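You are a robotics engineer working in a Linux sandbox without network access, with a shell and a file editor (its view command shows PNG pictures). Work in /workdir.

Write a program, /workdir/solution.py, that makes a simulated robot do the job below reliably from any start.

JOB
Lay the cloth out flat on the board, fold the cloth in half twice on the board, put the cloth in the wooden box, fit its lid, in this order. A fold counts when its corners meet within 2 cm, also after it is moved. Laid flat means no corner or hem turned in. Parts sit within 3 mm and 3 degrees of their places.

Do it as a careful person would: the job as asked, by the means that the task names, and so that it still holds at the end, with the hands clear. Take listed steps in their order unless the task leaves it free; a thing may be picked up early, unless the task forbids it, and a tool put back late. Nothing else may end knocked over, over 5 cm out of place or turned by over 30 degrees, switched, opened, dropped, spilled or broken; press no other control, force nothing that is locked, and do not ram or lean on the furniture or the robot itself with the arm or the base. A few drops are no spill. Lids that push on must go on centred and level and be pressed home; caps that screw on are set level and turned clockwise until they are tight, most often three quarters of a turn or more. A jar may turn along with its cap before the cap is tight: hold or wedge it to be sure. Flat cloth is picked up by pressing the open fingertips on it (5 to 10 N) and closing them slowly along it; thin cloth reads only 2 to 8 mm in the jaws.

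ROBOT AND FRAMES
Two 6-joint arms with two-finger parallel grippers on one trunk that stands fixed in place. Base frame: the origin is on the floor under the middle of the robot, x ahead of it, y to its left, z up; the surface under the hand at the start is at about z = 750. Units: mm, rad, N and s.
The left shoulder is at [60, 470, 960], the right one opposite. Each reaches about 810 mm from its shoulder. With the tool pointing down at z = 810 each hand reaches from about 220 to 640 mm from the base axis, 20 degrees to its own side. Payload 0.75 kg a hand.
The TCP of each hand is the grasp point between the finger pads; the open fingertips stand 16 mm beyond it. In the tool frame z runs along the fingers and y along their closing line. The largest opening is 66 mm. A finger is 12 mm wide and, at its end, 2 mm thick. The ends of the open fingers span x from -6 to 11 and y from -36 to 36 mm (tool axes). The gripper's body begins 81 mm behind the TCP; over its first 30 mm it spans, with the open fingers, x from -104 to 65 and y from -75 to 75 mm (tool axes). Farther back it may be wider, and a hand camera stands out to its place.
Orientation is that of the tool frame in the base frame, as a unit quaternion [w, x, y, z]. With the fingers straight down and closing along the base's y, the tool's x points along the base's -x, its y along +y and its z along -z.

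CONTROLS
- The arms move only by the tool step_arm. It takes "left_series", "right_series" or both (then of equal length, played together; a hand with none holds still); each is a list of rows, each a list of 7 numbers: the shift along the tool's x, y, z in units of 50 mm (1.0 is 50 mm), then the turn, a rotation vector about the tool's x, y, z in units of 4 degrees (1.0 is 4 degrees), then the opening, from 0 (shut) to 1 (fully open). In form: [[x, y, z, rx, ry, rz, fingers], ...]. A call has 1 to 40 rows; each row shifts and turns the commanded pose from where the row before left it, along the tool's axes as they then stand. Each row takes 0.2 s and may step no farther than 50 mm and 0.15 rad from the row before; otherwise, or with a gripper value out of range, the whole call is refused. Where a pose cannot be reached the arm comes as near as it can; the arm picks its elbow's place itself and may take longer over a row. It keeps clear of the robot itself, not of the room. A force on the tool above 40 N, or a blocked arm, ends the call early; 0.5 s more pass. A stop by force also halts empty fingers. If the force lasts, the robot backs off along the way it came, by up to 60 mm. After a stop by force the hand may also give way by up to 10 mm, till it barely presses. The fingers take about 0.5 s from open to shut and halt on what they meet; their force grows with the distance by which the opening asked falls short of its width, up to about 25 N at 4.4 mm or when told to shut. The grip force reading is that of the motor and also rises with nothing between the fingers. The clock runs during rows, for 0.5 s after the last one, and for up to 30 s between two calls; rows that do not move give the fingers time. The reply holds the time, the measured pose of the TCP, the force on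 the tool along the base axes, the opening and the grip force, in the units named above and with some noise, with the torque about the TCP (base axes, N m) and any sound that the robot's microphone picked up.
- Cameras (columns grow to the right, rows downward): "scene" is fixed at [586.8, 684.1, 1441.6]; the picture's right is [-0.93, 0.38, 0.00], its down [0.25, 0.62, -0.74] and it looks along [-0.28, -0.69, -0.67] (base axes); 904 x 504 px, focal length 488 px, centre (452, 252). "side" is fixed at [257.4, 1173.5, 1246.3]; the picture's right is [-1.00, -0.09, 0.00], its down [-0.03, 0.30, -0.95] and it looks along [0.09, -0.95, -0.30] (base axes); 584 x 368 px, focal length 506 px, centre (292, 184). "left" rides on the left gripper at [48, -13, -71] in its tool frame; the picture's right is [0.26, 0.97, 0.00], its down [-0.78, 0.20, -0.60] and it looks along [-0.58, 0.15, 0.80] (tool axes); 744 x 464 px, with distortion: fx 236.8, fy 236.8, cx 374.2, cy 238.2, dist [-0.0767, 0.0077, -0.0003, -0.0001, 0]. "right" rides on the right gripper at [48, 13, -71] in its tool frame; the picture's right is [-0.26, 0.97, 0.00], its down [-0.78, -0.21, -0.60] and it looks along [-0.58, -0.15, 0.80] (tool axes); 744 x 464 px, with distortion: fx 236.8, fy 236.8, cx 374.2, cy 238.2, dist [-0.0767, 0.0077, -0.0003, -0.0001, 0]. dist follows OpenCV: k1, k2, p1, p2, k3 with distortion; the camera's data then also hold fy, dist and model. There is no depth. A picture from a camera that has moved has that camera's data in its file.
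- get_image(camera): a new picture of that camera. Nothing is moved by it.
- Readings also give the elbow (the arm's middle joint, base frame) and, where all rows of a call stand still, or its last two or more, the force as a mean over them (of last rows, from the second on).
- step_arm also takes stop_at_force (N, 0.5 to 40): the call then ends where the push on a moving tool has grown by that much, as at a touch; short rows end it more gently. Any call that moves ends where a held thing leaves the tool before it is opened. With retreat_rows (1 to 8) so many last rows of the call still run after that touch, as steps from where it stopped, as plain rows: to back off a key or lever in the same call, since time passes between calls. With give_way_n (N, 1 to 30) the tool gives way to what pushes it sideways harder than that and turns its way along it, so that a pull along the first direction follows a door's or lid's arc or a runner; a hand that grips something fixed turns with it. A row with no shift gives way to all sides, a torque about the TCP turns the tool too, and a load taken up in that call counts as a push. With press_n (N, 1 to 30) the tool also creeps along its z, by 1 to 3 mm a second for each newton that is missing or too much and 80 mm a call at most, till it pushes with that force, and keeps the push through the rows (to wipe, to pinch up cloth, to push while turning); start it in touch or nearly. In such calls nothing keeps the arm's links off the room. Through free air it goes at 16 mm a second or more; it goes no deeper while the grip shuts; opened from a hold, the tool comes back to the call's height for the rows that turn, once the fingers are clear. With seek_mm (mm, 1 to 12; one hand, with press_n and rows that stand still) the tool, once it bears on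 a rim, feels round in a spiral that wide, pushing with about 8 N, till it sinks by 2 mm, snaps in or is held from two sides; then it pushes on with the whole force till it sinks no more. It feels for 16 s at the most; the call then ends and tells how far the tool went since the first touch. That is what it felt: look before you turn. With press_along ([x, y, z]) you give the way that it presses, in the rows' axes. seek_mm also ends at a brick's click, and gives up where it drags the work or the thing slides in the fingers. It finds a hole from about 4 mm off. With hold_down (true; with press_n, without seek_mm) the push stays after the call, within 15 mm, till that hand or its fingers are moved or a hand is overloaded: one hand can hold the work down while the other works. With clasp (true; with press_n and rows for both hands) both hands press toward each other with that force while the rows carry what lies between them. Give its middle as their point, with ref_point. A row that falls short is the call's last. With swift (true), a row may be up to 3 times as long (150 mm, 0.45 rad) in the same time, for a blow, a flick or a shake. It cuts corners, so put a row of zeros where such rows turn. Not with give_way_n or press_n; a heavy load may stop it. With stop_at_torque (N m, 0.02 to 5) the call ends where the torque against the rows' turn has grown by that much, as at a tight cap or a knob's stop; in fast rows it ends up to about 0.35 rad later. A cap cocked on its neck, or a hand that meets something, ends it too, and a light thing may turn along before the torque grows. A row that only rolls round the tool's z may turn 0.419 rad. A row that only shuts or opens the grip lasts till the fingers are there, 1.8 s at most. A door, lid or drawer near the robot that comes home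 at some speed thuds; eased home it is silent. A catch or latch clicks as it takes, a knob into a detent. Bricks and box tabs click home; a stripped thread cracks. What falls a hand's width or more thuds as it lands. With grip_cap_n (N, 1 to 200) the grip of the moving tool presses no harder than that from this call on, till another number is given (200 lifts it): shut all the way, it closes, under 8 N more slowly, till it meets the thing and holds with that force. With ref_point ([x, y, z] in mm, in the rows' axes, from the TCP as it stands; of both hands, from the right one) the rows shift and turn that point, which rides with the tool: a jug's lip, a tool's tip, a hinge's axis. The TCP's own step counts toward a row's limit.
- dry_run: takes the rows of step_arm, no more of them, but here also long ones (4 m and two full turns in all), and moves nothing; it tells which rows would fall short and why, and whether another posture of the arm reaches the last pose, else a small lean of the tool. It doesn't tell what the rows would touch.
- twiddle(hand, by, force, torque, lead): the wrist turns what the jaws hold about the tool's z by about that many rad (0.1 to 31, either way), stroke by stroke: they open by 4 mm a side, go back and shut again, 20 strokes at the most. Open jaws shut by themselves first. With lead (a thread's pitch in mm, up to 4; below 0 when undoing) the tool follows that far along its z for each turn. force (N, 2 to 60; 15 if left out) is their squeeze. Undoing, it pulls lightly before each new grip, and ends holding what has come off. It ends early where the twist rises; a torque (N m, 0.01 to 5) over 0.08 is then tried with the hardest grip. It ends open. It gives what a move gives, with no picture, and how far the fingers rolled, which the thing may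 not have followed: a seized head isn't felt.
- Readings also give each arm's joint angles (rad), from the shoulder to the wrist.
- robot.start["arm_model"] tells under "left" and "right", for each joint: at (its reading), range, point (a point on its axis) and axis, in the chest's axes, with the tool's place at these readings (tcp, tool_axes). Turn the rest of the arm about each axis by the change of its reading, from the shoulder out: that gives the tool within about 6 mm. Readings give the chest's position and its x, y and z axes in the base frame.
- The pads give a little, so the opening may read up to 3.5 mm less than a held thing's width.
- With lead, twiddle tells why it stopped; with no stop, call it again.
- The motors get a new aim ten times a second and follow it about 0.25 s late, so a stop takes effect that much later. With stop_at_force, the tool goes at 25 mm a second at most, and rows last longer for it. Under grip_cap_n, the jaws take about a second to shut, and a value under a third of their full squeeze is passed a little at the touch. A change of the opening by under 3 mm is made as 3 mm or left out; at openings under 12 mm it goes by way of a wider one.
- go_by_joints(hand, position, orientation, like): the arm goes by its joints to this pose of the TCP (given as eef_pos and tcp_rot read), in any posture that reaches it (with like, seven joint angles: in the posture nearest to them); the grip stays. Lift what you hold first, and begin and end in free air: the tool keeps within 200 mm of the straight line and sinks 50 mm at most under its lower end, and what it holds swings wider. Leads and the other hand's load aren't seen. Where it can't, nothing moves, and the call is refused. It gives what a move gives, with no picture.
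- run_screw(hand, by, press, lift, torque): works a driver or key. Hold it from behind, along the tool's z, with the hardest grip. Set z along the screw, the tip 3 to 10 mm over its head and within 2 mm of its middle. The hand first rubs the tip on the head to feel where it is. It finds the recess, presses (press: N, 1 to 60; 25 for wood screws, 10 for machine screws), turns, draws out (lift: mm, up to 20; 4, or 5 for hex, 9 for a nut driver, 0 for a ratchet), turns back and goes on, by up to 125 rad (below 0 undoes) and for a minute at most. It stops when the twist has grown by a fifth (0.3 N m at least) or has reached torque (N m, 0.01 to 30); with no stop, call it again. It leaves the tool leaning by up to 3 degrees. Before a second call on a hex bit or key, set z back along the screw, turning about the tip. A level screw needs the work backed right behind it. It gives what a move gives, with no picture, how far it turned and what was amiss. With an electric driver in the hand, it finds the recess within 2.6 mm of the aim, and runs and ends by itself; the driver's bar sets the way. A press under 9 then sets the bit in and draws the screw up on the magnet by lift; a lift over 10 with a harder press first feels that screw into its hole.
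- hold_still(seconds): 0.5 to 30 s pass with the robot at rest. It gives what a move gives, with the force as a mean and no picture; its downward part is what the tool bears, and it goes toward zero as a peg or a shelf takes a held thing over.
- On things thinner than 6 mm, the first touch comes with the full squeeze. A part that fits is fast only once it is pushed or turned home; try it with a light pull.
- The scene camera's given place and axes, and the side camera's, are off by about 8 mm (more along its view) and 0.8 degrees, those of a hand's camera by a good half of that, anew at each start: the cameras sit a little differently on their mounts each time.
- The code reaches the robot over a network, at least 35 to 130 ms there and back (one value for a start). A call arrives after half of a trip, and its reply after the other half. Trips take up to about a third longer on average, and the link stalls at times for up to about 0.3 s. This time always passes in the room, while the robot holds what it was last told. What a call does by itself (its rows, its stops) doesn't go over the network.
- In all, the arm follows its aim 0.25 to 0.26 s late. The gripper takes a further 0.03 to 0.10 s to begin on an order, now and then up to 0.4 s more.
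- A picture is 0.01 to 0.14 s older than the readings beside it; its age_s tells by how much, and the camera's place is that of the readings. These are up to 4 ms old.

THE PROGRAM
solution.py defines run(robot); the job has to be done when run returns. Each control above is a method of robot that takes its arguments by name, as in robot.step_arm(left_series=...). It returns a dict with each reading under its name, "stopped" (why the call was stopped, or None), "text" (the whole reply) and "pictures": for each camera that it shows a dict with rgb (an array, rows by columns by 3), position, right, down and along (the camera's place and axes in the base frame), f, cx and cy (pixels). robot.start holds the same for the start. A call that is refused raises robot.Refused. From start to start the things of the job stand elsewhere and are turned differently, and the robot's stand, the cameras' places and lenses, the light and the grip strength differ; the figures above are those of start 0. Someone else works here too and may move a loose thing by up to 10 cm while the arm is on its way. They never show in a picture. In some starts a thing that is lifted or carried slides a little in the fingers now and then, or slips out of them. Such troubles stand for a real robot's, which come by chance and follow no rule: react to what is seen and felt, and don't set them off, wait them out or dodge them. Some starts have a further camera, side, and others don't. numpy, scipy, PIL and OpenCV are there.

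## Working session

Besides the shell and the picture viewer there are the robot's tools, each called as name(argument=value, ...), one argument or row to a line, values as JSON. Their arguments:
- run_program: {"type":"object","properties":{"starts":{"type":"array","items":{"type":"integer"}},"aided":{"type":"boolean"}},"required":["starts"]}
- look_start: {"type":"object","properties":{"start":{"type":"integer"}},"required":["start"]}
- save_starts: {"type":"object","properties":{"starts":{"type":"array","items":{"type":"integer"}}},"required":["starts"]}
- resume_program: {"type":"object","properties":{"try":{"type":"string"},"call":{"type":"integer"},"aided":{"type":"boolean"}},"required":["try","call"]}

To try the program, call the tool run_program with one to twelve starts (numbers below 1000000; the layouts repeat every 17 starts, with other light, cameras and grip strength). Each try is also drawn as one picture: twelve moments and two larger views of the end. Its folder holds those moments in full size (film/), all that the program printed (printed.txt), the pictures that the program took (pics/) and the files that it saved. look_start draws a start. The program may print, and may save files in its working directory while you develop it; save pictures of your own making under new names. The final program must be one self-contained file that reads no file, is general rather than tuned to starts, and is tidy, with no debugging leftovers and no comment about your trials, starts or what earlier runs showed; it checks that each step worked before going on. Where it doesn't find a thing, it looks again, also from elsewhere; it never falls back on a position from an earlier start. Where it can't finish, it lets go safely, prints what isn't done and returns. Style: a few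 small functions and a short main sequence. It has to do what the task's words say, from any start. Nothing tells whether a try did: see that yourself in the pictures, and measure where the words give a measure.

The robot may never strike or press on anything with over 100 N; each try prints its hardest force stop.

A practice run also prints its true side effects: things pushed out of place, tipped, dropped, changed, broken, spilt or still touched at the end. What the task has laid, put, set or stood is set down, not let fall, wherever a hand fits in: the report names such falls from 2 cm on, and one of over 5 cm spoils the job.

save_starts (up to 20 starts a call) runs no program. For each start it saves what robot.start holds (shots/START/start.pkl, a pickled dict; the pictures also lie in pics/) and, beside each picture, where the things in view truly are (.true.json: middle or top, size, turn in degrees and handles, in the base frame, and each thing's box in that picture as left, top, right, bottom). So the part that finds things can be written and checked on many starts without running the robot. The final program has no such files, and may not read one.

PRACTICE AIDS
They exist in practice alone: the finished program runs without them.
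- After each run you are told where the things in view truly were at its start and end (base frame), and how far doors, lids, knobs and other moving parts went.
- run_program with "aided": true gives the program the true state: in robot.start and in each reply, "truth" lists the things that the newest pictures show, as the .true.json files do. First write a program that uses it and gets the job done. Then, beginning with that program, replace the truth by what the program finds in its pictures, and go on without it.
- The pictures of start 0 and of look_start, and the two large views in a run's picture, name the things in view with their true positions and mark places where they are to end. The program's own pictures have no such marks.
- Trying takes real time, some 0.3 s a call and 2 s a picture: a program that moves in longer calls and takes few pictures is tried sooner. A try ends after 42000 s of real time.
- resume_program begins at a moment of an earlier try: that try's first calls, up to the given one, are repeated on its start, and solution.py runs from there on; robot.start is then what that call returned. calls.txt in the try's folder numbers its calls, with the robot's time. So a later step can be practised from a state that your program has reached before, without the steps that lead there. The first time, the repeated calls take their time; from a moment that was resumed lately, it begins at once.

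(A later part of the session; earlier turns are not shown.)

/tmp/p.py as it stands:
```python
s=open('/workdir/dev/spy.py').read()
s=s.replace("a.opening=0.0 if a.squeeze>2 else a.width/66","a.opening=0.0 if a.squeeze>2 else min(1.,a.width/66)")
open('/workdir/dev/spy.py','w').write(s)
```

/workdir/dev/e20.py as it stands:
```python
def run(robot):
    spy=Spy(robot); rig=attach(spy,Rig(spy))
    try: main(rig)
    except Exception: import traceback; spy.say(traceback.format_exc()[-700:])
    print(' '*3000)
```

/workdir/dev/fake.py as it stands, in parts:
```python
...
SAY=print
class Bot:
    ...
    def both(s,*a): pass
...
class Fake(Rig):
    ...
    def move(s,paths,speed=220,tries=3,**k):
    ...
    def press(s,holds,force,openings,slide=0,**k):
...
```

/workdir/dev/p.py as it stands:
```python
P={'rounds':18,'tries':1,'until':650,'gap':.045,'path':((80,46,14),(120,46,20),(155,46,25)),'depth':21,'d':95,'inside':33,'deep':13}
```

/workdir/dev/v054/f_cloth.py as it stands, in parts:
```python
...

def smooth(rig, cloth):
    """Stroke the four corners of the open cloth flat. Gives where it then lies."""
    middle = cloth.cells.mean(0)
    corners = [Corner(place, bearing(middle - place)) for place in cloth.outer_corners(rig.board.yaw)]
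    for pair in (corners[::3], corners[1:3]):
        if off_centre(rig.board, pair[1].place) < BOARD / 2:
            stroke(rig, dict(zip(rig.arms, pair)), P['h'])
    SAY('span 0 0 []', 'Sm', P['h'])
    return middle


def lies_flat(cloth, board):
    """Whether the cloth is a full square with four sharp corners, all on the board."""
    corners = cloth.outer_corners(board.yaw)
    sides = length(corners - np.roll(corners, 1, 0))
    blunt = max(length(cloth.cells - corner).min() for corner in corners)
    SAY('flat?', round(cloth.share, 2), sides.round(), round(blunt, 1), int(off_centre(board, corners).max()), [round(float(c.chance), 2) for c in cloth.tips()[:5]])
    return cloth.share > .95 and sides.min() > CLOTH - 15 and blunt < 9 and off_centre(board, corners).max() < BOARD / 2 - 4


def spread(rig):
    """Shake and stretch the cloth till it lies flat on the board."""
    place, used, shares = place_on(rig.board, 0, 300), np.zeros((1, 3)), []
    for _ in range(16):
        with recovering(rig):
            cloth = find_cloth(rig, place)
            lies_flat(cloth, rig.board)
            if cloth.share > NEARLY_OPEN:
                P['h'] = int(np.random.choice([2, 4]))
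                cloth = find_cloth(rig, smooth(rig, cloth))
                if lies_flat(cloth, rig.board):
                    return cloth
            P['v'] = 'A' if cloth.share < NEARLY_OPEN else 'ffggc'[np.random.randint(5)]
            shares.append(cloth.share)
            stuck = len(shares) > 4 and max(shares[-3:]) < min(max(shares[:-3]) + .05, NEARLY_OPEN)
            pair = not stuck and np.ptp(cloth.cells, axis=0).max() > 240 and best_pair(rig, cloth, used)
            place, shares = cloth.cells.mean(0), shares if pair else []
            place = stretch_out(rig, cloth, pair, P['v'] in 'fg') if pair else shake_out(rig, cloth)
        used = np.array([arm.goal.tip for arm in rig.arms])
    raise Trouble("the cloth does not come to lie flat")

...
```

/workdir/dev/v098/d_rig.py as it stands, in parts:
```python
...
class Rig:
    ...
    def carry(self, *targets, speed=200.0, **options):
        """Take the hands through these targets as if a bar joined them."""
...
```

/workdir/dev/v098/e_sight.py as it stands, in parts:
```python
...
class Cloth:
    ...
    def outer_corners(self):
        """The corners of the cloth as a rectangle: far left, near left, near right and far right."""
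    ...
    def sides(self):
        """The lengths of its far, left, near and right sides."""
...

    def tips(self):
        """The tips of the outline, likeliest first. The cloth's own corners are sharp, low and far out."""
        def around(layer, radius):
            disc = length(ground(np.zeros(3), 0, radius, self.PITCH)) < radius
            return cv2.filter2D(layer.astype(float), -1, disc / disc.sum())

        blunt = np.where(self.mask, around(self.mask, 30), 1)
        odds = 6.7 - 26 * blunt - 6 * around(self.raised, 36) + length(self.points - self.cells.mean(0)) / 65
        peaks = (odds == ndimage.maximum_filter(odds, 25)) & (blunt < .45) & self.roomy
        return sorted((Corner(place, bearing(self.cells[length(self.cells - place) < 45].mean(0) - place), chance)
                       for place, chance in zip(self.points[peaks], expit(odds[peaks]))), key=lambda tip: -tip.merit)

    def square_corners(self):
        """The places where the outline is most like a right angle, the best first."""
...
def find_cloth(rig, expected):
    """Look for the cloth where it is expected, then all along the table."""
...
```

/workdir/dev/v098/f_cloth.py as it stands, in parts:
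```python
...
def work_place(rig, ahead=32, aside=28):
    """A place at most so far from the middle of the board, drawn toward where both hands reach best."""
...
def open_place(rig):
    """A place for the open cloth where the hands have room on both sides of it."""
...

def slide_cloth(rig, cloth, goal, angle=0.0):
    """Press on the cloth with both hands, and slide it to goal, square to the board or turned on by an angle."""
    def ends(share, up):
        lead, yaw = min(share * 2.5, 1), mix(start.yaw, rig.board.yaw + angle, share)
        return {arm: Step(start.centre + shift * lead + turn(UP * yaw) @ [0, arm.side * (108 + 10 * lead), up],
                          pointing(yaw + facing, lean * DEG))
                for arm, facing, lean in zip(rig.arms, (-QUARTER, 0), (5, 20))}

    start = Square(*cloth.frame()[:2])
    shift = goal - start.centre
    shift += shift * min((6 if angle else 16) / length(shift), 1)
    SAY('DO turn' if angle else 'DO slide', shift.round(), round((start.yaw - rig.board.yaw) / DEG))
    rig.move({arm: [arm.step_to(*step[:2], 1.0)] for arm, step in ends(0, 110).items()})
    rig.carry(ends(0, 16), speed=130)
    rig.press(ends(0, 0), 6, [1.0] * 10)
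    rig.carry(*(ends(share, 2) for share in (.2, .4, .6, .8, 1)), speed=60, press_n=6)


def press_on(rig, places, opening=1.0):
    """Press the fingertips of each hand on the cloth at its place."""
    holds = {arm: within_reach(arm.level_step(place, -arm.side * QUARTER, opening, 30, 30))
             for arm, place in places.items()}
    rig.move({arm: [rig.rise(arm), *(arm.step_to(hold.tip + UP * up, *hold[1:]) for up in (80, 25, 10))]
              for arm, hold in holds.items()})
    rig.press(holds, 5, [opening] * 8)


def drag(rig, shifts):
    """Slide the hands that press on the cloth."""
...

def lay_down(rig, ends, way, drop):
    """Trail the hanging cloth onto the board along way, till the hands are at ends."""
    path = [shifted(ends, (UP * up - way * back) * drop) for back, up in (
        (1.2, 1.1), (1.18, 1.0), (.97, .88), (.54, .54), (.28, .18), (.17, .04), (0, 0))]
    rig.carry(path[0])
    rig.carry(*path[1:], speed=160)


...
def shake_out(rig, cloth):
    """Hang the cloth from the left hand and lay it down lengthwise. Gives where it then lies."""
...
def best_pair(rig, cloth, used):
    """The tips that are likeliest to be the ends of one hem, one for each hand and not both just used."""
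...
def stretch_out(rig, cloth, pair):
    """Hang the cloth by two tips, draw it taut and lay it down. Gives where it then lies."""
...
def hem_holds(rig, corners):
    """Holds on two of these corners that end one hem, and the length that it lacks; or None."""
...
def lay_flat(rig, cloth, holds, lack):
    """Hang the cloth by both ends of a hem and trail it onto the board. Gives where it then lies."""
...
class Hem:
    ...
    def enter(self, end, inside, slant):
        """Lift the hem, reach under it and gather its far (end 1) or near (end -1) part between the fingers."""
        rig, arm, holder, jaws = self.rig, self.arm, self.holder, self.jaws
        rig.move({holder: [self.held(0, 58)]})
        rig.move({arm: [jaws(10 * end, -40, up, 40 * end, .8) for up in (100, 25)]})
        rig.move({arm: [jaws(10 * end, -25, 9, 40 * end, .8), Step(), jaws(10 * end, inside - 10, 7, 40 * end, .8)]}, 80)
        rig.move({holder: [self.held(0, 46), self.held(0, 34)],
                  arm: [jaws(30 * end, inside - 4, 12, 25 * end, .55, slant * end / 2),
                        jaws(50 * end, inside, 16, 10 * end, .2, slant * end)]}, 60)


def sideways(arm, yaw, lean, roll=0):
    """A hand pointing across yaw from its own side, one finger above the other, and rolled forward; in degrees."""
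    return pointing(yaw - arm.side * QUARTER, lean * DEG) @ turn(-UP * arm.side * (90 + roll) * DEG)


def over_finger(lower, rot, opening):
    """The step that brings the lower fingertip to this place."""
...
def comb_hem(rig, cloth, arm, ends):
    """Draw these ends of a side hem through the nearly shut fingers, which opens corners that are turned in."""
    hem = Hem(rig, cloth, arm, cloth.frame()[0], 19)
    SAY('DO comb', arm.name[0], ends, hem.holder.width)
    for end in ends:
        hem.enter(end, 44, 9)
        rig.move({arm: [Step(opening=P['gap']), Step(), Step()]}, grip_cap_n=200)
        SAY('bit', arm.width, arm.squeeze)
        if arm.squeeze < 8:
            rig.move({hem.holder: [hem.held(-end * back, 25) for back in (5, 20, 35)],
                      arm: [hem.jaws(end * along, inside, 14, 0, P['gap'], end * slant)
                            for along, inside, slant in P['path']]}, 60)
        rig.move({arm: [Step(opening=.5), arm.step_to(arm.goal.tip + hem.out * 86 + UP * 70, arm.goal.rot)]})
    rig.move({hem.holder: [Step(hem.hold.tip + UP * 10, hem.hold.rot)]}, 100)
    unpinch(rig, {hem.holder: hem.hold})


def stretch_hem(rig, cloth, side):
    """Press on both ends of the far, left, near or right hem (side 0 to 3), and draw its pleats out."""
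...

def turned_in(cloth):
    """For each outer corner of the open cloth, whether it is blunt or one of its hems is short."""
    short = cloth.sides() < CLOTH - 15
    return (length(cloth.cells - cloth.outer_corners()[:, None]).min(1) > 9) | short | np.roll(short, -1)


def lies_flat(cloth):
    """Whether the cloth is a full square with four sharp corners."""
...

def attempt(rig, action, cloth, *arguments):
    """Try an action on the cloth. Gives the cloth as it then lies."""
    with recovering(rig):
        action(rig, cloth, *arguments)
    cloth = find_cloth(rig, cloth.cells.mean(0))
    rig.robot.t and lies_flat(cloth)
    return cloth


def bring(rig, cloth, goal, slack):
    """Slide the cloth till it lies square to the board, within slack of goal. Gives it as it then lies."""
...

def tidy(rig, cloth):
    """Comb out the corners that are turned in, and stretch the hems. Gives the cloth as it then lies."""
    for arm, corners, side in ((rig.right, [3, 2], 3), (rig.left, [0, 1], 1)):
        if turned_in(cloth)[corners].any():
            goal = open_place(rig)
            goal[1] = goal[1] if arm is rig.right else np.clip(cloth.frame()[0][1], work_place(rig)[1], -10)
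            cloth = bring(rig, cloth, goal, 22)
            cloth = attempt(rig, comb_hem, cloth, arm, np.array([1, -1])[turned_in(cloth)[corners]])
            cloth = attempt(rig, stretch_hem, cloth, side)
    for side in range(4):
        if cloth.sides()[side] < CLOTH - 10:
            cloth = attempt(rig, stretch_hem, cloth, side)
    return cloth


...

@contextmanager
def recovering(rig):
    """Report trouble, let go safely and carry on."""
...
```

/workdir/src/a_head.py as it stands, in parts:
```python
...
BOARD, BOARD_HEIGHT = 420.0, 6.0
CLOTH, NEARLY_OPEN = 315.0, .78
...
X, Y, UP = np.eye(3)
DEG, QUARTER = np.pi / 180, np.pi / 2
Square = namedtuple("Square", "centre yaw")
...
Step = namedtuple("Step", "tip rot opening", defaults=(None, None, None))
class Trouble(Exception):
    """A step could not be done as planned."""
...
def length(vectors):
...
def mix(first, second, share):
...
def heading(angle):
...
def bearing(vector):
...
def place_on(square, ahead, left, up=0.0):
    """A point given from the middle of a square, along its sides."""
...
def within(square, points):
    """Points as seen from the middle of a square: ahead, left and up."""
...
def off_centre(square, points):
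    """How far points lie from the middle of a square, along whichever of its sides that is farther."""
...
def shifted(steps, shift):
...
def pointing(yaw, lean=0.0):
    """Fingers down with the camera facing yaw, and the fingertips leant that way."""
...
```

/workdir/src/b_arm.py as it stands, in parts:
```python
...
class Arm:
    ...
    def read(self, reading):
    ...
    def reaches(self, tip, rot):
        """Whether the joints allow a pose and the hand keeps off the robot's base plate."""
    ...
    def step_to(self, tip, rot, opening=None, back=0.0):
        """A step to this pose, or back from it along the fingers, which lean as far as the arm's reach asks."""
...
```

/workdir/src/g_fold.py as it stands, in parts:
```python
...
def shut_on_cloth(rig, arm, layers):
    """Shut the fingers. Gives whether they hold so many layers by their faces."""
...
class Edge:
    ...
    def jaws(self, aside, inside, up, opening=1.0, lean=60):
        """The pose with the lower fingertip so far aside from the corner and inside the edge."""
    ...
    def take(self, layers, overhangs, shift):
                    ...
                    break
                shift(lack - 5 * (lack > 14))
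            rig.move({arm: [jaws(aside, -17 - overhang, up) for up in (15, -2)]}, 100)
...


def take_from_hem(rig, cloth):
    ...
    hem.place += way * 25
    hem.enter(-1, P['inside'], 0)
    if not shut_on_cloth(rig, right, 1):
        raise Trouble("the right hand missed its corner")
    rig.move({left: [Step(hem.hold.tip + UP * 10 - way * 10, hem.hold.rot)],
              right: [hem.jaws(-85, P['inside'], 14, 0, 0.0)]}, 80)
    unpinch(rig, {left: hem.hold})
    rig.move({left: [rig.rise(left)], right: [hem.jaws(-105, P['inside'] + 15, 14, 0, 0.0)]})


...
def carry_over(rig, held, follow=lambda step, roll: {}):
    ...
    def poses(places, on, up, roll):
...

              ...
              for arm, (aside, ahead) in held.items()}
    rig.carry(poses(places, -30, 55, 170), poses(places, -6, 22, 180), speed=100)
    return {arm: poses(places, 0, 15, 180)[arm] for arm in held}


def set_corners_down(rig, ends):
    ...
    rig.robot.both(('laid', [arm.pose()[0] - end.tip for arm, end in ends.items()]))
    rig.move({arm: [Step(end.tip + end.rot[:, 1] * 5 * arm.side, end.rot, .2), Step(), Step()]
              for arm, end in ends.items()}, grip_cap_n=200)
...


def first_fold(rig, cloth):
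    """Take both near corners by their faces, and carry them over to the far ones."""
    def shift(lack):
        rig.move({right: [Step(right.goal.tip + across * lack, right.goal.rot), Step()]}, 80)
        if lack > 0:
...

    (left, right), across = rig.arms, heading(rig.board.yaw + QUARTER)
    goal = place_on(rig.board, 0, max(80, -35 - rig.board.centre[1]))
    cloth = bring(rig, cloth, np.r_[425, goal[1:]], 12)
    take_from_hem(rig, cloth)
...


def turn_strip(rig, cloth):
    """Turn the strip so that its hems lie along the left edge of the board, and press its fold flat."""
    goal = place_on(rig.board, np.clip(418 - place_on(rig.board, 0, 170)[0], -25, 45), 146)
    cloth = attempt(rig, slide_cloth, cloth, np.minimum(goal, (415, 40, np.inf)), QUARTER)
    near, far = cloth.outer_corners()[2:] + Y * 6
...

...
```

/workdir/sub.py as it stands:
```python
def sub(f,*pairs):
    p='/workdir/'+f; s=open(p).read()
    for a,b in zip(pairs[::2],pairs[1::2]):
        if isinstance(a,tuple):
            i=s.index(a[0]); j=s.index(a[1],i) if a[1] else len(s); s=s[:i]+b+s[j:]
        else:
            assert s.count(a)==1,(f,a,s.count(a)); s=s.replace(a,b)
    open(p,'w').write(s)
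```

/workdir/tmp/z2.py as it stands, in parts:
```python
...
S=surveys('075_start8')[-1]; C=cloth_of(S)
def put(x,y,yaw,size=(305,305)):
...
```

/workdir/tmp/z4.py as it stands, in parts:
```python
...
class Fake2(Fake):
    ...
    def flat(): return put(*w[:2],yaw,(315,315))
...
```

View /workdir/tmp/a.png

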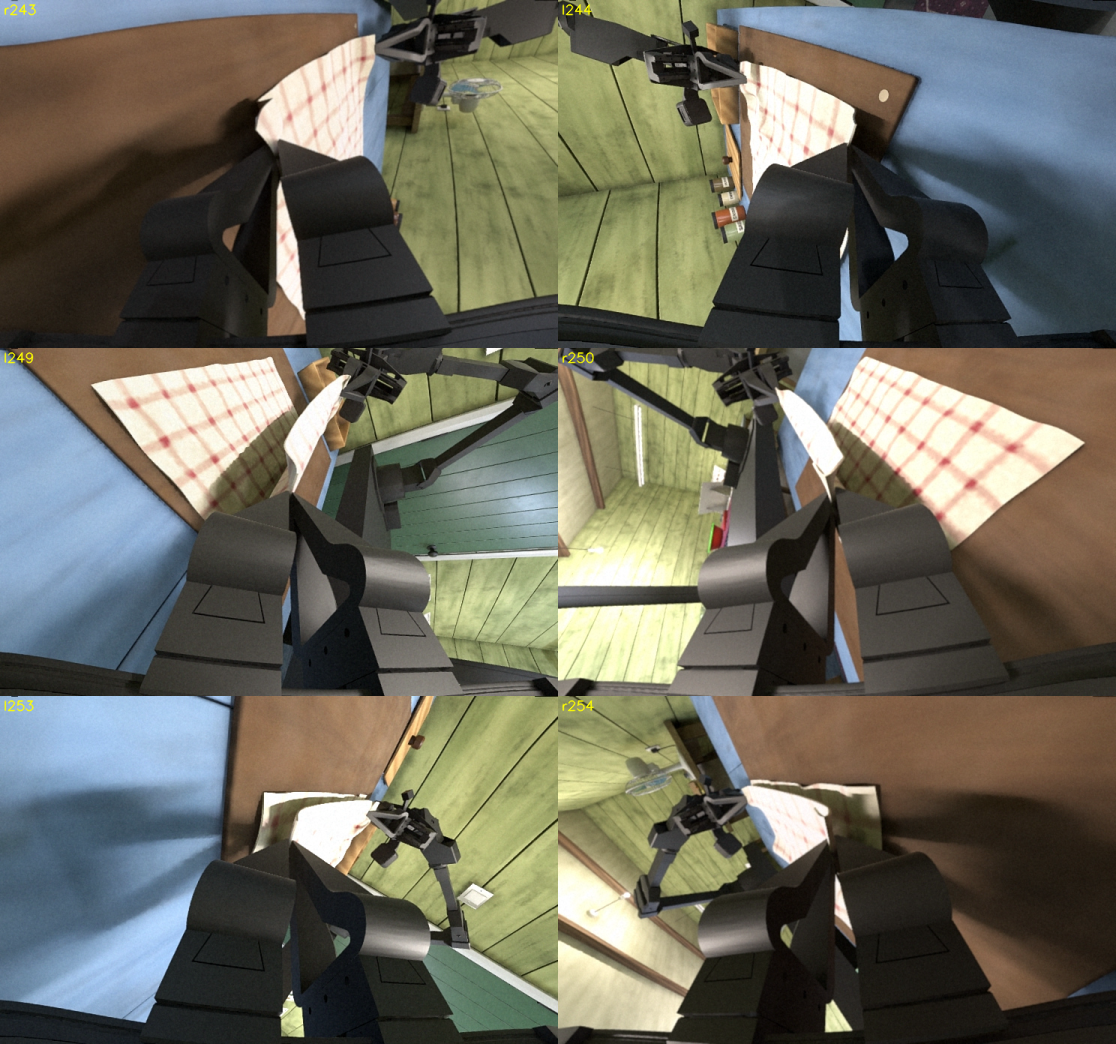

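```bash
cd /workdir && cp -r src dev/v106
python3 - <<'E'
from sub import sub
sub('src/f_cloth.py',
('def slide_cloth(rig, cloth, goal, angle=0.0):','def press_on('),'',
'def lay_down(rig, ends, way, drop):','''def slide_cloth(rig, cloth, goal):
    """Press on the leading part of the open cloth with both hands, and drag it to goal, square to the board."""
    start, end = Square(*cloth.frame()[:2]), Square(goal, rig.board.yaw)
    ahead = np.clip(4 * within(start, goal)[0], -75, 75)
    lefts = {rig.left: np.clip(BOARD / 2 - 22 - within(rig.board, start.centre)[1], 10, 105), rig.right: -115}
    SAY('DO slide', (goal - start.centre).round(), round((start.yaw - rig.board.yaw) / DEG))
    press_on(rig, {arm: place_on(start, ahead, left) for arm, left in lefts.items()})
    drag(rig, {arm: place_on(end, ahead, left + 3 * arm.side) - place_on(start, ahead, left)
               for arm, left in lefts.items()})


def turn_cloth(rig, cloth, goal):
    """Press on the cloth with both hands, and slide it to goal with a quarter turn to the left."""
    def ends(share, up):
        lead = min(share * 2.5, 1)
        frame = Square(mix(start.centre, goal, lead), mix(start.yaw, rig.board.yaw + QUARTER, share))
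        return {arm: Step(place_on(frame, 0, arm.side * (108 + 10 * lead) - inward, up),
                          pointing(frame.yaw + facing, lean * DEG))
                for arm, facing, lean in zip(rig.arms, (-QUARTER, 0), (5, 20))}

    start = Square(*cloth.frame()[:2])
    inward = np.clip(within(rig.board, start.centre)[1] - 75, 0, 25)
    SAY('DO turn', (goal - start.centre).round(), round((start.yaw - rig.board.yaw) / DEG))
    rig.move({arm: [arm.step_to(*step[:2], 1.0)] for arm, step in ends(0, 110).items()})
    rig.carry(ends(0, 16), speed=130)
    rig.press(ends(0, 0), 6, [1.0] * 10)
    rig.carry(*(ends(share, 2) for share in (.2, .4, .6, .8, 1)), speed=60, press_n=6)


def lay_down(rig, ends, way, drop):''',
('def turned_in(cloth):','def attempt('),'''def lies_flat(cloth, bluntness=9):
    """Whether the cloth is a full square with four sharp corners."""
    SAY('flat?', round(cloth.share, 2), *([cloth.sides().round(), cloth.bluntness().round()] if cloth.share > .7 else []))
    return cloth.share > .95 and cloth.sides().min() > CLOTH - 15 and cloth.bluntness().max() < bluntness


''',
('def tidy(rig, cloth):','@contextmanager'),'''def smooth(rig, cloth):
    """Stretch the hems that are short. Gives the cloth as it then lies."""
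    for side in cloth.sides().argsort():
        if cloth.sides()[side] < CLOTH - 11:
            cloth = attempt(rig, stretch_hem, cloth, side)
    return cloth


def tidy(rig, cloth, again):
    """Stretch the hems, and comb those that stay short or blunt. Gives the cloth as it then lies."""
    if not again and cloth.sides().min() > CLOTH - 45 and cloth.bluntness().max() < 9:
        return smooth(rig, cloth)
    if cloth.sides() @ (-1, 1, -1, 1) > (-10 if again > 1 else 20):
        cloth = attempt(rig, turn_cloth, bring(rig, cloth, work_place(rig), 50), work_place(rig))
    for arm, corners, side in ((rig.right, [3, 2], 3), (rig.left, [0, 1], 1)):
        faulty = (cloth.bluntness()[corners] > 9) | (cloth.sides()[side] < CLOTH - 15)
        if faulty.any() and cloth.share > NEARLY_OPEN - .1:
            goal = open_place(rig)
            goal[1] = goal[1] if arm is rig.right else np.clip(cloth.frame()[0][1], work_place(rig)[1], -10)
            cloth = attempt(rig, comb_hem, bring(rig, cloth, goal, 22), arm, np.array([1, -1])[faulty])
            cloth = attempt(rig, stretch_hem, cloth, side)
    return smooth(rig, cloth) if cloth.sides().min() > CLOTH - 45 else cloth


def spread(rig):
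    """Shake, stretch and comb the cloth till it lies flat on the board."""
    place, used, shares, bluntness = place_on(rig.board, 0, 300), np.zeros((1, 3)), [], 9
    for _ in range(P['rounds']):
        with recovering(rig):
            cloth = find_cloth(rig, place)
            place, shares = cloth.cells.mean(0), [*shares, cloth.share]
            for again in range(5):
                if rig.robot.t > P['until']: raise SystemError
                if cloth.share > NEARLY_OPEN and not lies_flat(cloth, bluntness):
                    cloth = tidy(rig, cloth, again)
                if lies_flat(cloth, bluntness):
                    cloth = smooth(rig, bring(rig, cloth, work_place(rig, 25, 25), 16))
                    if lies_flat(cloth, bluntness) and off_centre(rig.board, cloth.cells).max() < BOARD / 2 - 3:
                        return cloth
            stuck = len(shares) > 4 and max(shares[-3:]) < min(max(shares[:-3]) + .05, NEARLY_OPEN)
            hem, pair = hem_holds(rig, cloth.square_corners()), best_pair(rig, cloth, used)
            if lies_flat(cloth, 16):
                print("one corner stays a little blunt")
                bluntness = 16
            elif stuck or np.ptp(cloth.cells, axis=0).max() < 240 or not (hem or pair):
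                place, shares = shake_out(rig, cloth), []
            else:
                place = lay_flat(rig, cloth, *hem) if hem else stretch_out(rig, cloth, pair)
        used = np.array([arm.goal.tip for arm in rig.arms])
    raise Trouble("the cloth does not come to lie flat")


''')
sub('src/e_sight.py','    def tips(self):','''    def bluntness(self):
        """How far the cloth stays back from each of its outer corners."""
        return length(self.cells - self.outer_corners()[:, None]).min(1)

    def tips(self):''')
sub('src/g_fold.py',
('''    hem.enter(-1, P['inside'], 0)''','''    rig.move({left: [Step(hem.hold.tip + UP * 10 - way'''),'''    for inside in (P['inside'], 42, 26):
        hem.enter(-1, inside, 0)
        if shut_on_cloth(rig, right, 1):
            break
        hem.withdraw()
    else:
        raise Trouble("the right hand missed its corner")
''',
"hem.jaws(-85, P['inside'], 14","hem.jaws(-85, inside, 14","hem.jaws(-105, P['inside'] + 15","hem.jaws(-105, inside + 15",
('''    rig.move({arm: [Step(end.tip + end.rot[:, 1] * 5''','def first_fold'),'''    ends = {arm: over_finger(end.tip - UP * 2, end.rot, .5) for arm, end in ends.items()}
    rig.move({arm: [end, Step()] for arm, end in ends.items()}, 30, grip_cap_n=200)
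    rig.move({arm: [arm.step_to(end.tip - heading(bearing(end.rot[:, 2])) * out + UP * up, end.rot)
                    for out, up in ((25, 1), (50, 10), (55, 70))] for arm, end in ends.items()}, 60)


''',
('''        rig.move({right: [Step(right.goal.tip + across * lack''','''    (left, right), across = rig.arms, heading'''),'''        press_on(rig, {left: place_on(rig.board, edge.ahead + 32, BOARD / 2 - 25 - max(lack, 0))}, .5)
        if lack > 0:
            rig.carry(shifted({right: right.goal}, across * lack), speed=80)
        drag(rig, {left: across * lack})
        if lack < 0:
            rig.carry(shifted({right: right.goal}, across * lack), speed=80)

''',
"cloth = bring(rig, cloth, np.r_[425, goal[1:]], 12)","cloth = smooth(rig, bring(rig, cloth, np.r_[425, goal[1:]], 12))",
"goal = place_on(rig.board, 0, max(80, -35 - rig.board.centre[1]))","goal = place_on(rig.board, 0, max(72, P['ymin'] - rig.board.centre[1]))",
"cloth = attempt(rig, slide_cloth, cloth, np.minimum(goal, (415, 40, np.inf)), QUARTER)","cloth = attempt(rig, turn_cloth, cloth, np.minimum(place_on(rig.board, 30, 70), (410, 30, np.inf)))",
"-25, 45), 146)","-25, 45), 134)",
"    rig.carry(poses(places, -30, 55, 170), poses(places, -6, 22, 180), speed=100)\n","    rig.carry(poses(places, -30, 55, 170), speed=100)\n    rig.robot.both('mid')\n    rig.carry(poses(places, -6, 22, 180), speed=100)\n",
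"shift(lack - 5 * (lack > 14))","shift(lack - 4 * (lack > 14))")
sub('src/f_cloth.py','''        rig.move({arm: [Step(opening=.5), arm.step_to(arm.goal.tip + hem.out * 86 + UP * 70, arm.goal.rot)]})
''','''        hem.withdraw()
''','''slant * end)]}, 60)


def sideways''','''slant * end)]}, 60)

    def withdraw(self):
        clear = self.arm.step_to(self.arm.goal.tip + self.out * 86 + UP * 70, self.arm.goal.rot)
        self.rig.move({self.arm: [Step(opening=.5), Step(), clear]}, grip_cap_n=200)


def sideways''')
E
echo "P={'rounds':18,'tries':1,'until':650,'gap':.045,'path':((80,46,14),(120,46,20),(155,46,25)),'depth':29,'d':95,'inside':33,'deep':13,'ymin':-55}" > dev/p.py; cat kz; cat dev/fake.py | head -50
```

```text
#!/bin/bash
cd /workdir; python tmp/z4.py 2>&1 | grep -vE "^(DO|lack|lower|bit|flat|lid)[^U]*$" | sed -E 's/UNREACHED press [a-z]+ \[[^]]*\]//g' | grep -E "UNREACHED|Error|line|reach" | cut -c1-200 | sort | uniq -c | head -20
"""kinematic stand-in for the rig"""
exec(open('/workdir/dev/off.py').read())
import traceback
SAY=print
class Bot:
    Refused=KeyError; t=1
    def both(s,*a): pass
    def inspect(s,*a): pass
    def say(s,*a): print(*a)
    def nearest(s,p): return np.zeros(3)
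    def corners(s): return np.zeros((4,3))
class Fake(Rig):
    def __init__(s,v):
        s.robot=Bot(); s.arms=s.left,s.right=[arm_of(v,n) for n in('left','right')]; s.board=board_of(v)
        for a in s.arms: a.goal=Step(*a.pose()); a.opening=1.; a.squeeze=20; a.width=66; a.planned=a.aim=a.joints
    def move(s,paths,speed=220,tries=3,**k):
        for a,steps in paths.items():
            for st in steps:
                if st.opening is not None: a.opening=st.opening; a.squeeze=1
                if st.tip is not None:
                    if not a.reaches(*st[:2]): print('  UNREACHED',a.name,st.tip,traceback.extract_stack()[-2].name)
                    a.goal=st; a.joints=a.solve(*st[:2])
    def press(s,holds,force,openings,slide=0,**k):
        for a in holds: a.opening=openings[-1]; a.width=3.; a.squeeze=20
    def feel_board(s,arms): pass
```

```bash
cd /workdir && cat tmp/z4.py; ./kz
```

```text
import sys,json; __name__='x'
exec(open('/workdir/tmp/z2.py').read()); exec(open('/workdir/dev/p.py').read())
class V0: place=np.array([300.,0,1000])
Bot.in_hand=Bot.offsets=lambda *a:0
class Fake2(Fake):
    def look(s,a): return V0
    def scene(s): return V0
    def press(s,holds,force,openings,slides=None,**k):
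        Fake.press(s,holds,force,openings)
        for a in holds:
            if slides:
                a.goal=Step(a.goal.tip+slides[a]*sum(o>0 for o in openings),a.goal.rot)
                if not a.reaches(*a.goal[:2]): print('UNREACHED press',a.name,a.goal.tip,end=' ')
grip_knob=lambda r:0; Cloth=lambda *a:C; held_corner=lambda *a:(25,-25); fit_slab=lambda v,r,*a:r
_lc=lower_corner; lower_corner=lambda r,a,w:_lc(r,a,w)-w*45
Edge.overhang=lambda e:(e.rig.move({e.arm:[e.jaws(90,-50,90),e.jaws(90,-40,45)]}),12+5*e.end)[1]; shut_on_cloth=lambda *a:1
for n in range(17):
    if n==4: n=21
    f=glob.glob(f'/workdir/shots/{n}/pics/*scene.true.json')[0]; T=json.load(open(f)); T={t['name']:t for t in (T if isinstance(T,list) else T['things'])}
    g=lambda t:t['yaw']*DEG
    rig=Fake2(S[0]); z=rig.board.centre[2]; B=rig.board=Square(np.array([*T['board']['top'][:2],z]),wrap(g(T['board']),QUARTER)); print(n,B.centre[:2],round(B.yaw/DEG),end=' ')
    w=work_place(rig); yaw=B.yaw/DEG
    box=Square(place_on(B,-91,-350,39),B.yaw); lid=Square(np.array([*T['wooden lid']['centre'][:2],z+8]),wrap(g(T['wooden lid']),QUARTER))
    def attempt(rig,action,cloth,*a):
        action(rig,cloth,*a)
        if action is slide_cloth: return put(*a[0][:2],yaw,(320,157) if len(a)>1 and min(cloth.frame()[2])<200 else cloth.frame()[2])
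        return cloth
    def flat(): return put(*w[:2],yaw,(315,315))
    def two():
        goal=place_on(B,0,max(80,-35-B.centre[1]))
        p=turn_strip(rig,put(445,goal[1]-20,yaw,(157,320))); second_fold(rig,put(p[0],p[1],yaw,(315,160)))
    def three():
        p=place_on(B,np.clip(418-place_on(B,0,170)[0],-25,45)+25,150)
        pick_up(rig,put(*p[:2],yaw,(160,160))); stow(rig,box)
    def comb():
        global turned_in
        turned_in=lambda c:np.ones(4,bool); tidy(rig,put(*w[:2],yaw,(300,300)))
    def rot(): slide_cloth(rig,flat(),w,QUARTER)
    def one(): first_fold(rig,flat())
    for f in (comb,rot,one,two,three,lambda:put_lid_on(rig,box,lid)):
        try: f()
        except Trouble as t:
            if 'knob' not in str(t) and 'home' not in str(t): print('\n   ',f.__name__,t,[x.name+':'+x.line[:30] for x in traceback.extract_tb(t.__traceback__)[2:-1] if x.name[0]!='<'][-3:],end=' ')
    print()
      1   File "/workdir/tmp/z4.py", line 37, in comb
      1   File "/workdir/tmp/z4.py", line 41, in <module>
      1 TypeError: tidy() missing 1 required positional argument: 'again'
```

```bash
cd /workdir && python3 - <<'E'
from sub import sub
sub('tmp/z4.py',
('        if action is slide_cloth: return put','        return cloth\n'),'''        if action is slide_cloth: return put(*a[0][:2],yaw,cloth.frame()[2])
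        if action is turn_cloth: return put(*a[0][:2],yaw,cloth.frame()[2][::-1])
''',
"        global turned_in\n        turned_in=lambda c:np.ones(4,bool); tidy(rig,put(*w[:2],yaw,(300,300)))","        c=tidy(rig,put(*w[:2],yaw,(298,298)),1); bring(rig,put(*open_place(rig)[:2],yaw,(315,315)),work_place(rig,25,25),16)",
"def rot(): slide_cloth(rig,flat(),w,QUARTER)","def rot(): turn_cloth(rig,flat(),w)\n    def s0(): stretch_hem(rig,flat(),0)\n    def s1(): stretch_hem(rig,flat(),1)\n    def s2(): stretch_hem(rig,flat(),2)\n    def s3(): stretch_hem(rig,flat(),3)",
"(comb,rot,one","(comb,rot,s0,s1,s2,s3,one","max(80,-35-B.centre[1])","max(72,P['ymin']-B.centre[1])")
E
python tmp/z4.py 2>&1 | sed -E 's/(DO|flat\?) [^U]*$//' | grep -vE "^(lack|lower|bit|lid)[^U]*$" | grep -v '^$' | cut -c1-200 | head -60
```

```text
0 [398. -69.] -1 
1 [ 434. -149.] -1 UNREACHED press left [493.6 -82.4 745.7] 
    s3 a hand does not reach the place that it needs ['stretch_hem:', 'press_on:'] 
    one a hand does not reach the place that it needs ['take_from_hem:', '__init__:', 'pinch:'] 
2 [421. -32.] -1 
3 [ 454. -141.] -1 UNREACHED press left [505.3 -65.9 745.7] 
    s3 a hand does not reach the place that it needs ['stretch_hem:', 'press_on:'] 
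    one a hand does not reach the place that it needs ['take_from_hem:', '__init__:', 'pinch:'] 
21 [ 431. -148.] -2 UNREACHED press left [492.2 -80.9 745.7] 
    s3 a hand does not reach the place that it needs ['stretch_hem:', 'press_on:'] 
    one a hand does not reach the place that it needs ['take_from_hem:', '__init__:', 'pinch:'] 
5 [431. -74.] 5 
6 [438. -94.] 6 
    s3 a hand does not reach the place that it needs ['stretch_hem:', 'press_on:'] 
7 [369. -66.] 0 
8 [380. -14.] 4 
9 [394. -67.] 1 
10 [402. -34.] 7 
11 [431. -74.] -2 
12 [395. -81.] 5 
13 [402. -98.] 3 
    s3 a hand does not reach the place that it needs ['stretch_hem:', 'press_on:'] 
14 [450. -93.] -3 
15 [ 374. -134.] -4 
    s3 a hand does not reach the place that it needs ['stretch_hem:', 'press_on:'] 
    one a hand does not reach the place that it needs ['take_from_hem:', '__init__:', 'pinch:'] 
16 [384.  -1.] 6 
```

```bash
cd /workdir && sed -i "s/\[0\], -75, 75)/[0], -60, 55)/" src/f_cloth.py && sed -i "s/'ymin':-55/'ymin':-40/" dev/p.py && python tmp/z4.py 2>&1 | sed -E 's/(DO|flat\?) [^U]*$//' | grep -vE "^(lack|lower|bit|lid)[^U]*$" | grep -E 'UNRE|one|two|three|comb|rot' | cut -c1-200 | head; ./mk.py dev/p.py+dev/e20.py && python3 -m pyflakes solution.py 2>/dev/null | grep -v SAY | head
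```

```text
1 [ 434. -149.] -1 UNREACHED press left [473.6 -82.1 745.7] 
3 [ 454. -141.] -1 UNREACHED press left [485.3 -65.6 745.7] 
21 [ 431. -148.] -2 UNREACHED press left [472.2 -80.2 745.7] 
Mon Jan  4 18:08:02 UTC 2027
```

```bash
cd /workdir && sed -i "s/arm.level_step(place, -arm.side \* QUARTER, opening, 30, 30)/arm.level_step(place, -arm.side * 70 * DEG, opening, 20, 30)/" src/f_cloth.py && python tmp/z4.py 2>&1 | sed -E 's/(DO|flat\?) [^U]*$//' | grep -vE "^(lack|lower|bit|lid)[^U]*$" | grep -E 'UNRE|one|two|three|comb|rot|s[012]' | cut -c1-200 | head; python3 - <<'E'
exec(open('/workdir/dev/off.py').read())
# clearance between hands for close presses
def body(t,R):
    pts=[(x,y,z) for x in np.linspace(-104,68,8) for y in np.linspace(-76,76,7) for z in (-97,-130) if abs(y)<26 or abs(x)<31]
    return t+np.array(pts+[(0,y,0) for y in (-36,36)])@R.T
for d in ((0,125),(0,230),(230,0),(-230,0)):
    a=body(np.array([*d,0.]),pointing(-70*DEG,30*DEG)); b=body(np.zeros(3),pointing(70*DEG,30*DEG)); print(d,length(a[:,None]-b).min())
E
./mk.py dev/p.py+dev/e20.py
```

```text
0 [398. -69.] -1 UNREACHED press left [341.9 109.  745.7] UNREACHED press right [ 337.9 -116.9  745.7] 
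1 [ 434. -149.] -1 UNREACHED press left [341.9 109.  745.7] UNREACHED press right [ 337.9 -116.9  745.7] UNREACHED press left [473.6 -82.1 745.7] 
2 [421. -32.] -1 UNREACHED press right [337.9 -83.9 745.7] 
3 [ 454. -141.] -1 UNREACHED press left [341.9 109.  745.7] UNREACHED press right [ 337.9 -116.9  745.7] 
21 [ 431. -148.] -2 UNREACHED press left [343.8 110.  745.7] UNREACHED press right [ 335.9 -115.8  745.7] 
5 [431. -74.] 5 UNREACHED press right [ 350.5 -122.8  745.7] UNREACHED press right [271.1 114.2 745.7] UNREACHED press right [271.1 114.2 745.7] 
6 [438. -94.] 6 UNREACHED press left [329.  101.1 745.7] UNREACHED press right [ 352.7 -123.6  745.7] UNREACHED press right [269.2 112.1 745.7] UNREACHED press right [269.2 112.1 745.7] 
8 [380. -14.] 4 UNREACHED press right [378.2 -68.8 745.7] UNREACHED press right [273.1 106.  745.7] UNREACHED press right [273.1 106.  745.7] 
9 [394. -67.] 1 UNREACHED press right [ 342.1 -119.   745.7] 
10 [402. -34.] 7 UNREACHED press right [354.8 -93.4 745.7] UNREACHED press right [267.2  99.3 745.7] UNREACHED press right [267.2  99.3 745.7] 
(0, 125) 29.551245900396168
(0, 230) 134.55124590039617
(230, 0) 96.69576307896827
(-230, 0) 96.69576307896827
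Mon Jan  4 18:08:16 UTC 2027
```

```bash
cd /workdir && sed -i "s/arm.level_step(place, -arm.side \* 70 \* DEG, opening, 20, 30)/arm.level_step(place, -arm.side * QUARTER, opening, 30, 30)/" src/f_cloth.py && python3 - <<'E'
from sub import sub
sub('src/f_cloth.py',('    start, end = Square(*cloth.frame()[:2]), Square(goal, rig.board.yaw)',"    SAY('DO slide'"),'''    start = Square(*cloth.frame()[:2])
    ahead = np.clip(4 * within(start, goal)[0], -60, 55)
    lefts = {rig.left: np.clip(BOARD / 2 - 22 - within(rig.board, start.centre)[1], 10, 105), rig.right: -115}
    end = Square(np.maximum(goal, (0, -55 - lefts[rig.left], 0)), rig.board.yaw)
''')
E
python tmp/z4.py 2>&1 | sed -E 's/(DO|flat\?) [^U]*$//' | grep -vE "^(lack|lower|bit|lid)[^U]*$" | grep -E 'UNRE|one|two|three|comb|rot|s[012]' | cut -c1-200 | head; ./mk.py dev/p.py+dev/e20.py
```

```text
1 [ 434. -149.] -1 UNREACHED press left [473.6 -53.  745.7] 
3 [ 454. -141.] -1 UNREACHED press left [485.3 -53.  745.7] 
21 [ 431. -148.] -2 UNREACHED press left [472.2 -53.9 745.7] 
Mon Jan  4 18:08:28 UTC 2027
```

```bash
cd /workdir && python3 - <<'E'
import sys; __name__='x'
exec(open('/workdir/tmp/z2.py').read())
a=Fake(S[0]).left; a.error[:]=0
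for face,lean in ((-90,30),(-90,40),(-75,30),(-75,20),(-60,20)):
    print(face,lean,[ (x,[int(f([y for y in range(-300,300,5) if a.reaches(np.array([x,y,745.]),pointing(face*DEG,lean*DEG))] or [0])) for f in (min,max)]) for x in (270,340,400,480,550)])
E
```

```text
-90 30 [(270, [-185, 295]), (340, [-155, 295]), (400, [-115, 295]), (480, [-50, 295]), (550, [40, 295])]
-90 40 [(270, [-210, 280]), (340, [-175, 295]), (400, [-140, 295]), (480, [-70, 295]), (550, [20, 295])]
-75 30 [(270, [0, 0]), (340, [-165, 295]), (400, [-130, 295]), (480, [-70, 295]), (550, [5, 295])]
-75 20 [(270, [-160, 295]), (340, [-130, 295]), (400, [-95, 295]), (480, [-35, 295]), (550, [40, 295])]
-60 20 [(270, [0, 0]), (340, [-130, 145]), (400, [-100, 295]), (480, [-45, 295]), (550, [25, 295])]
```

```bash
cd /workdir && sed -i "s/(0, -55 - lefts/(0, -42 - lefts/" src/f_cloth.py && ./mk.py dev/p.py+dev/e20.py
```

```text
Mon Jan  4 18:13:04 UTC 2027
```

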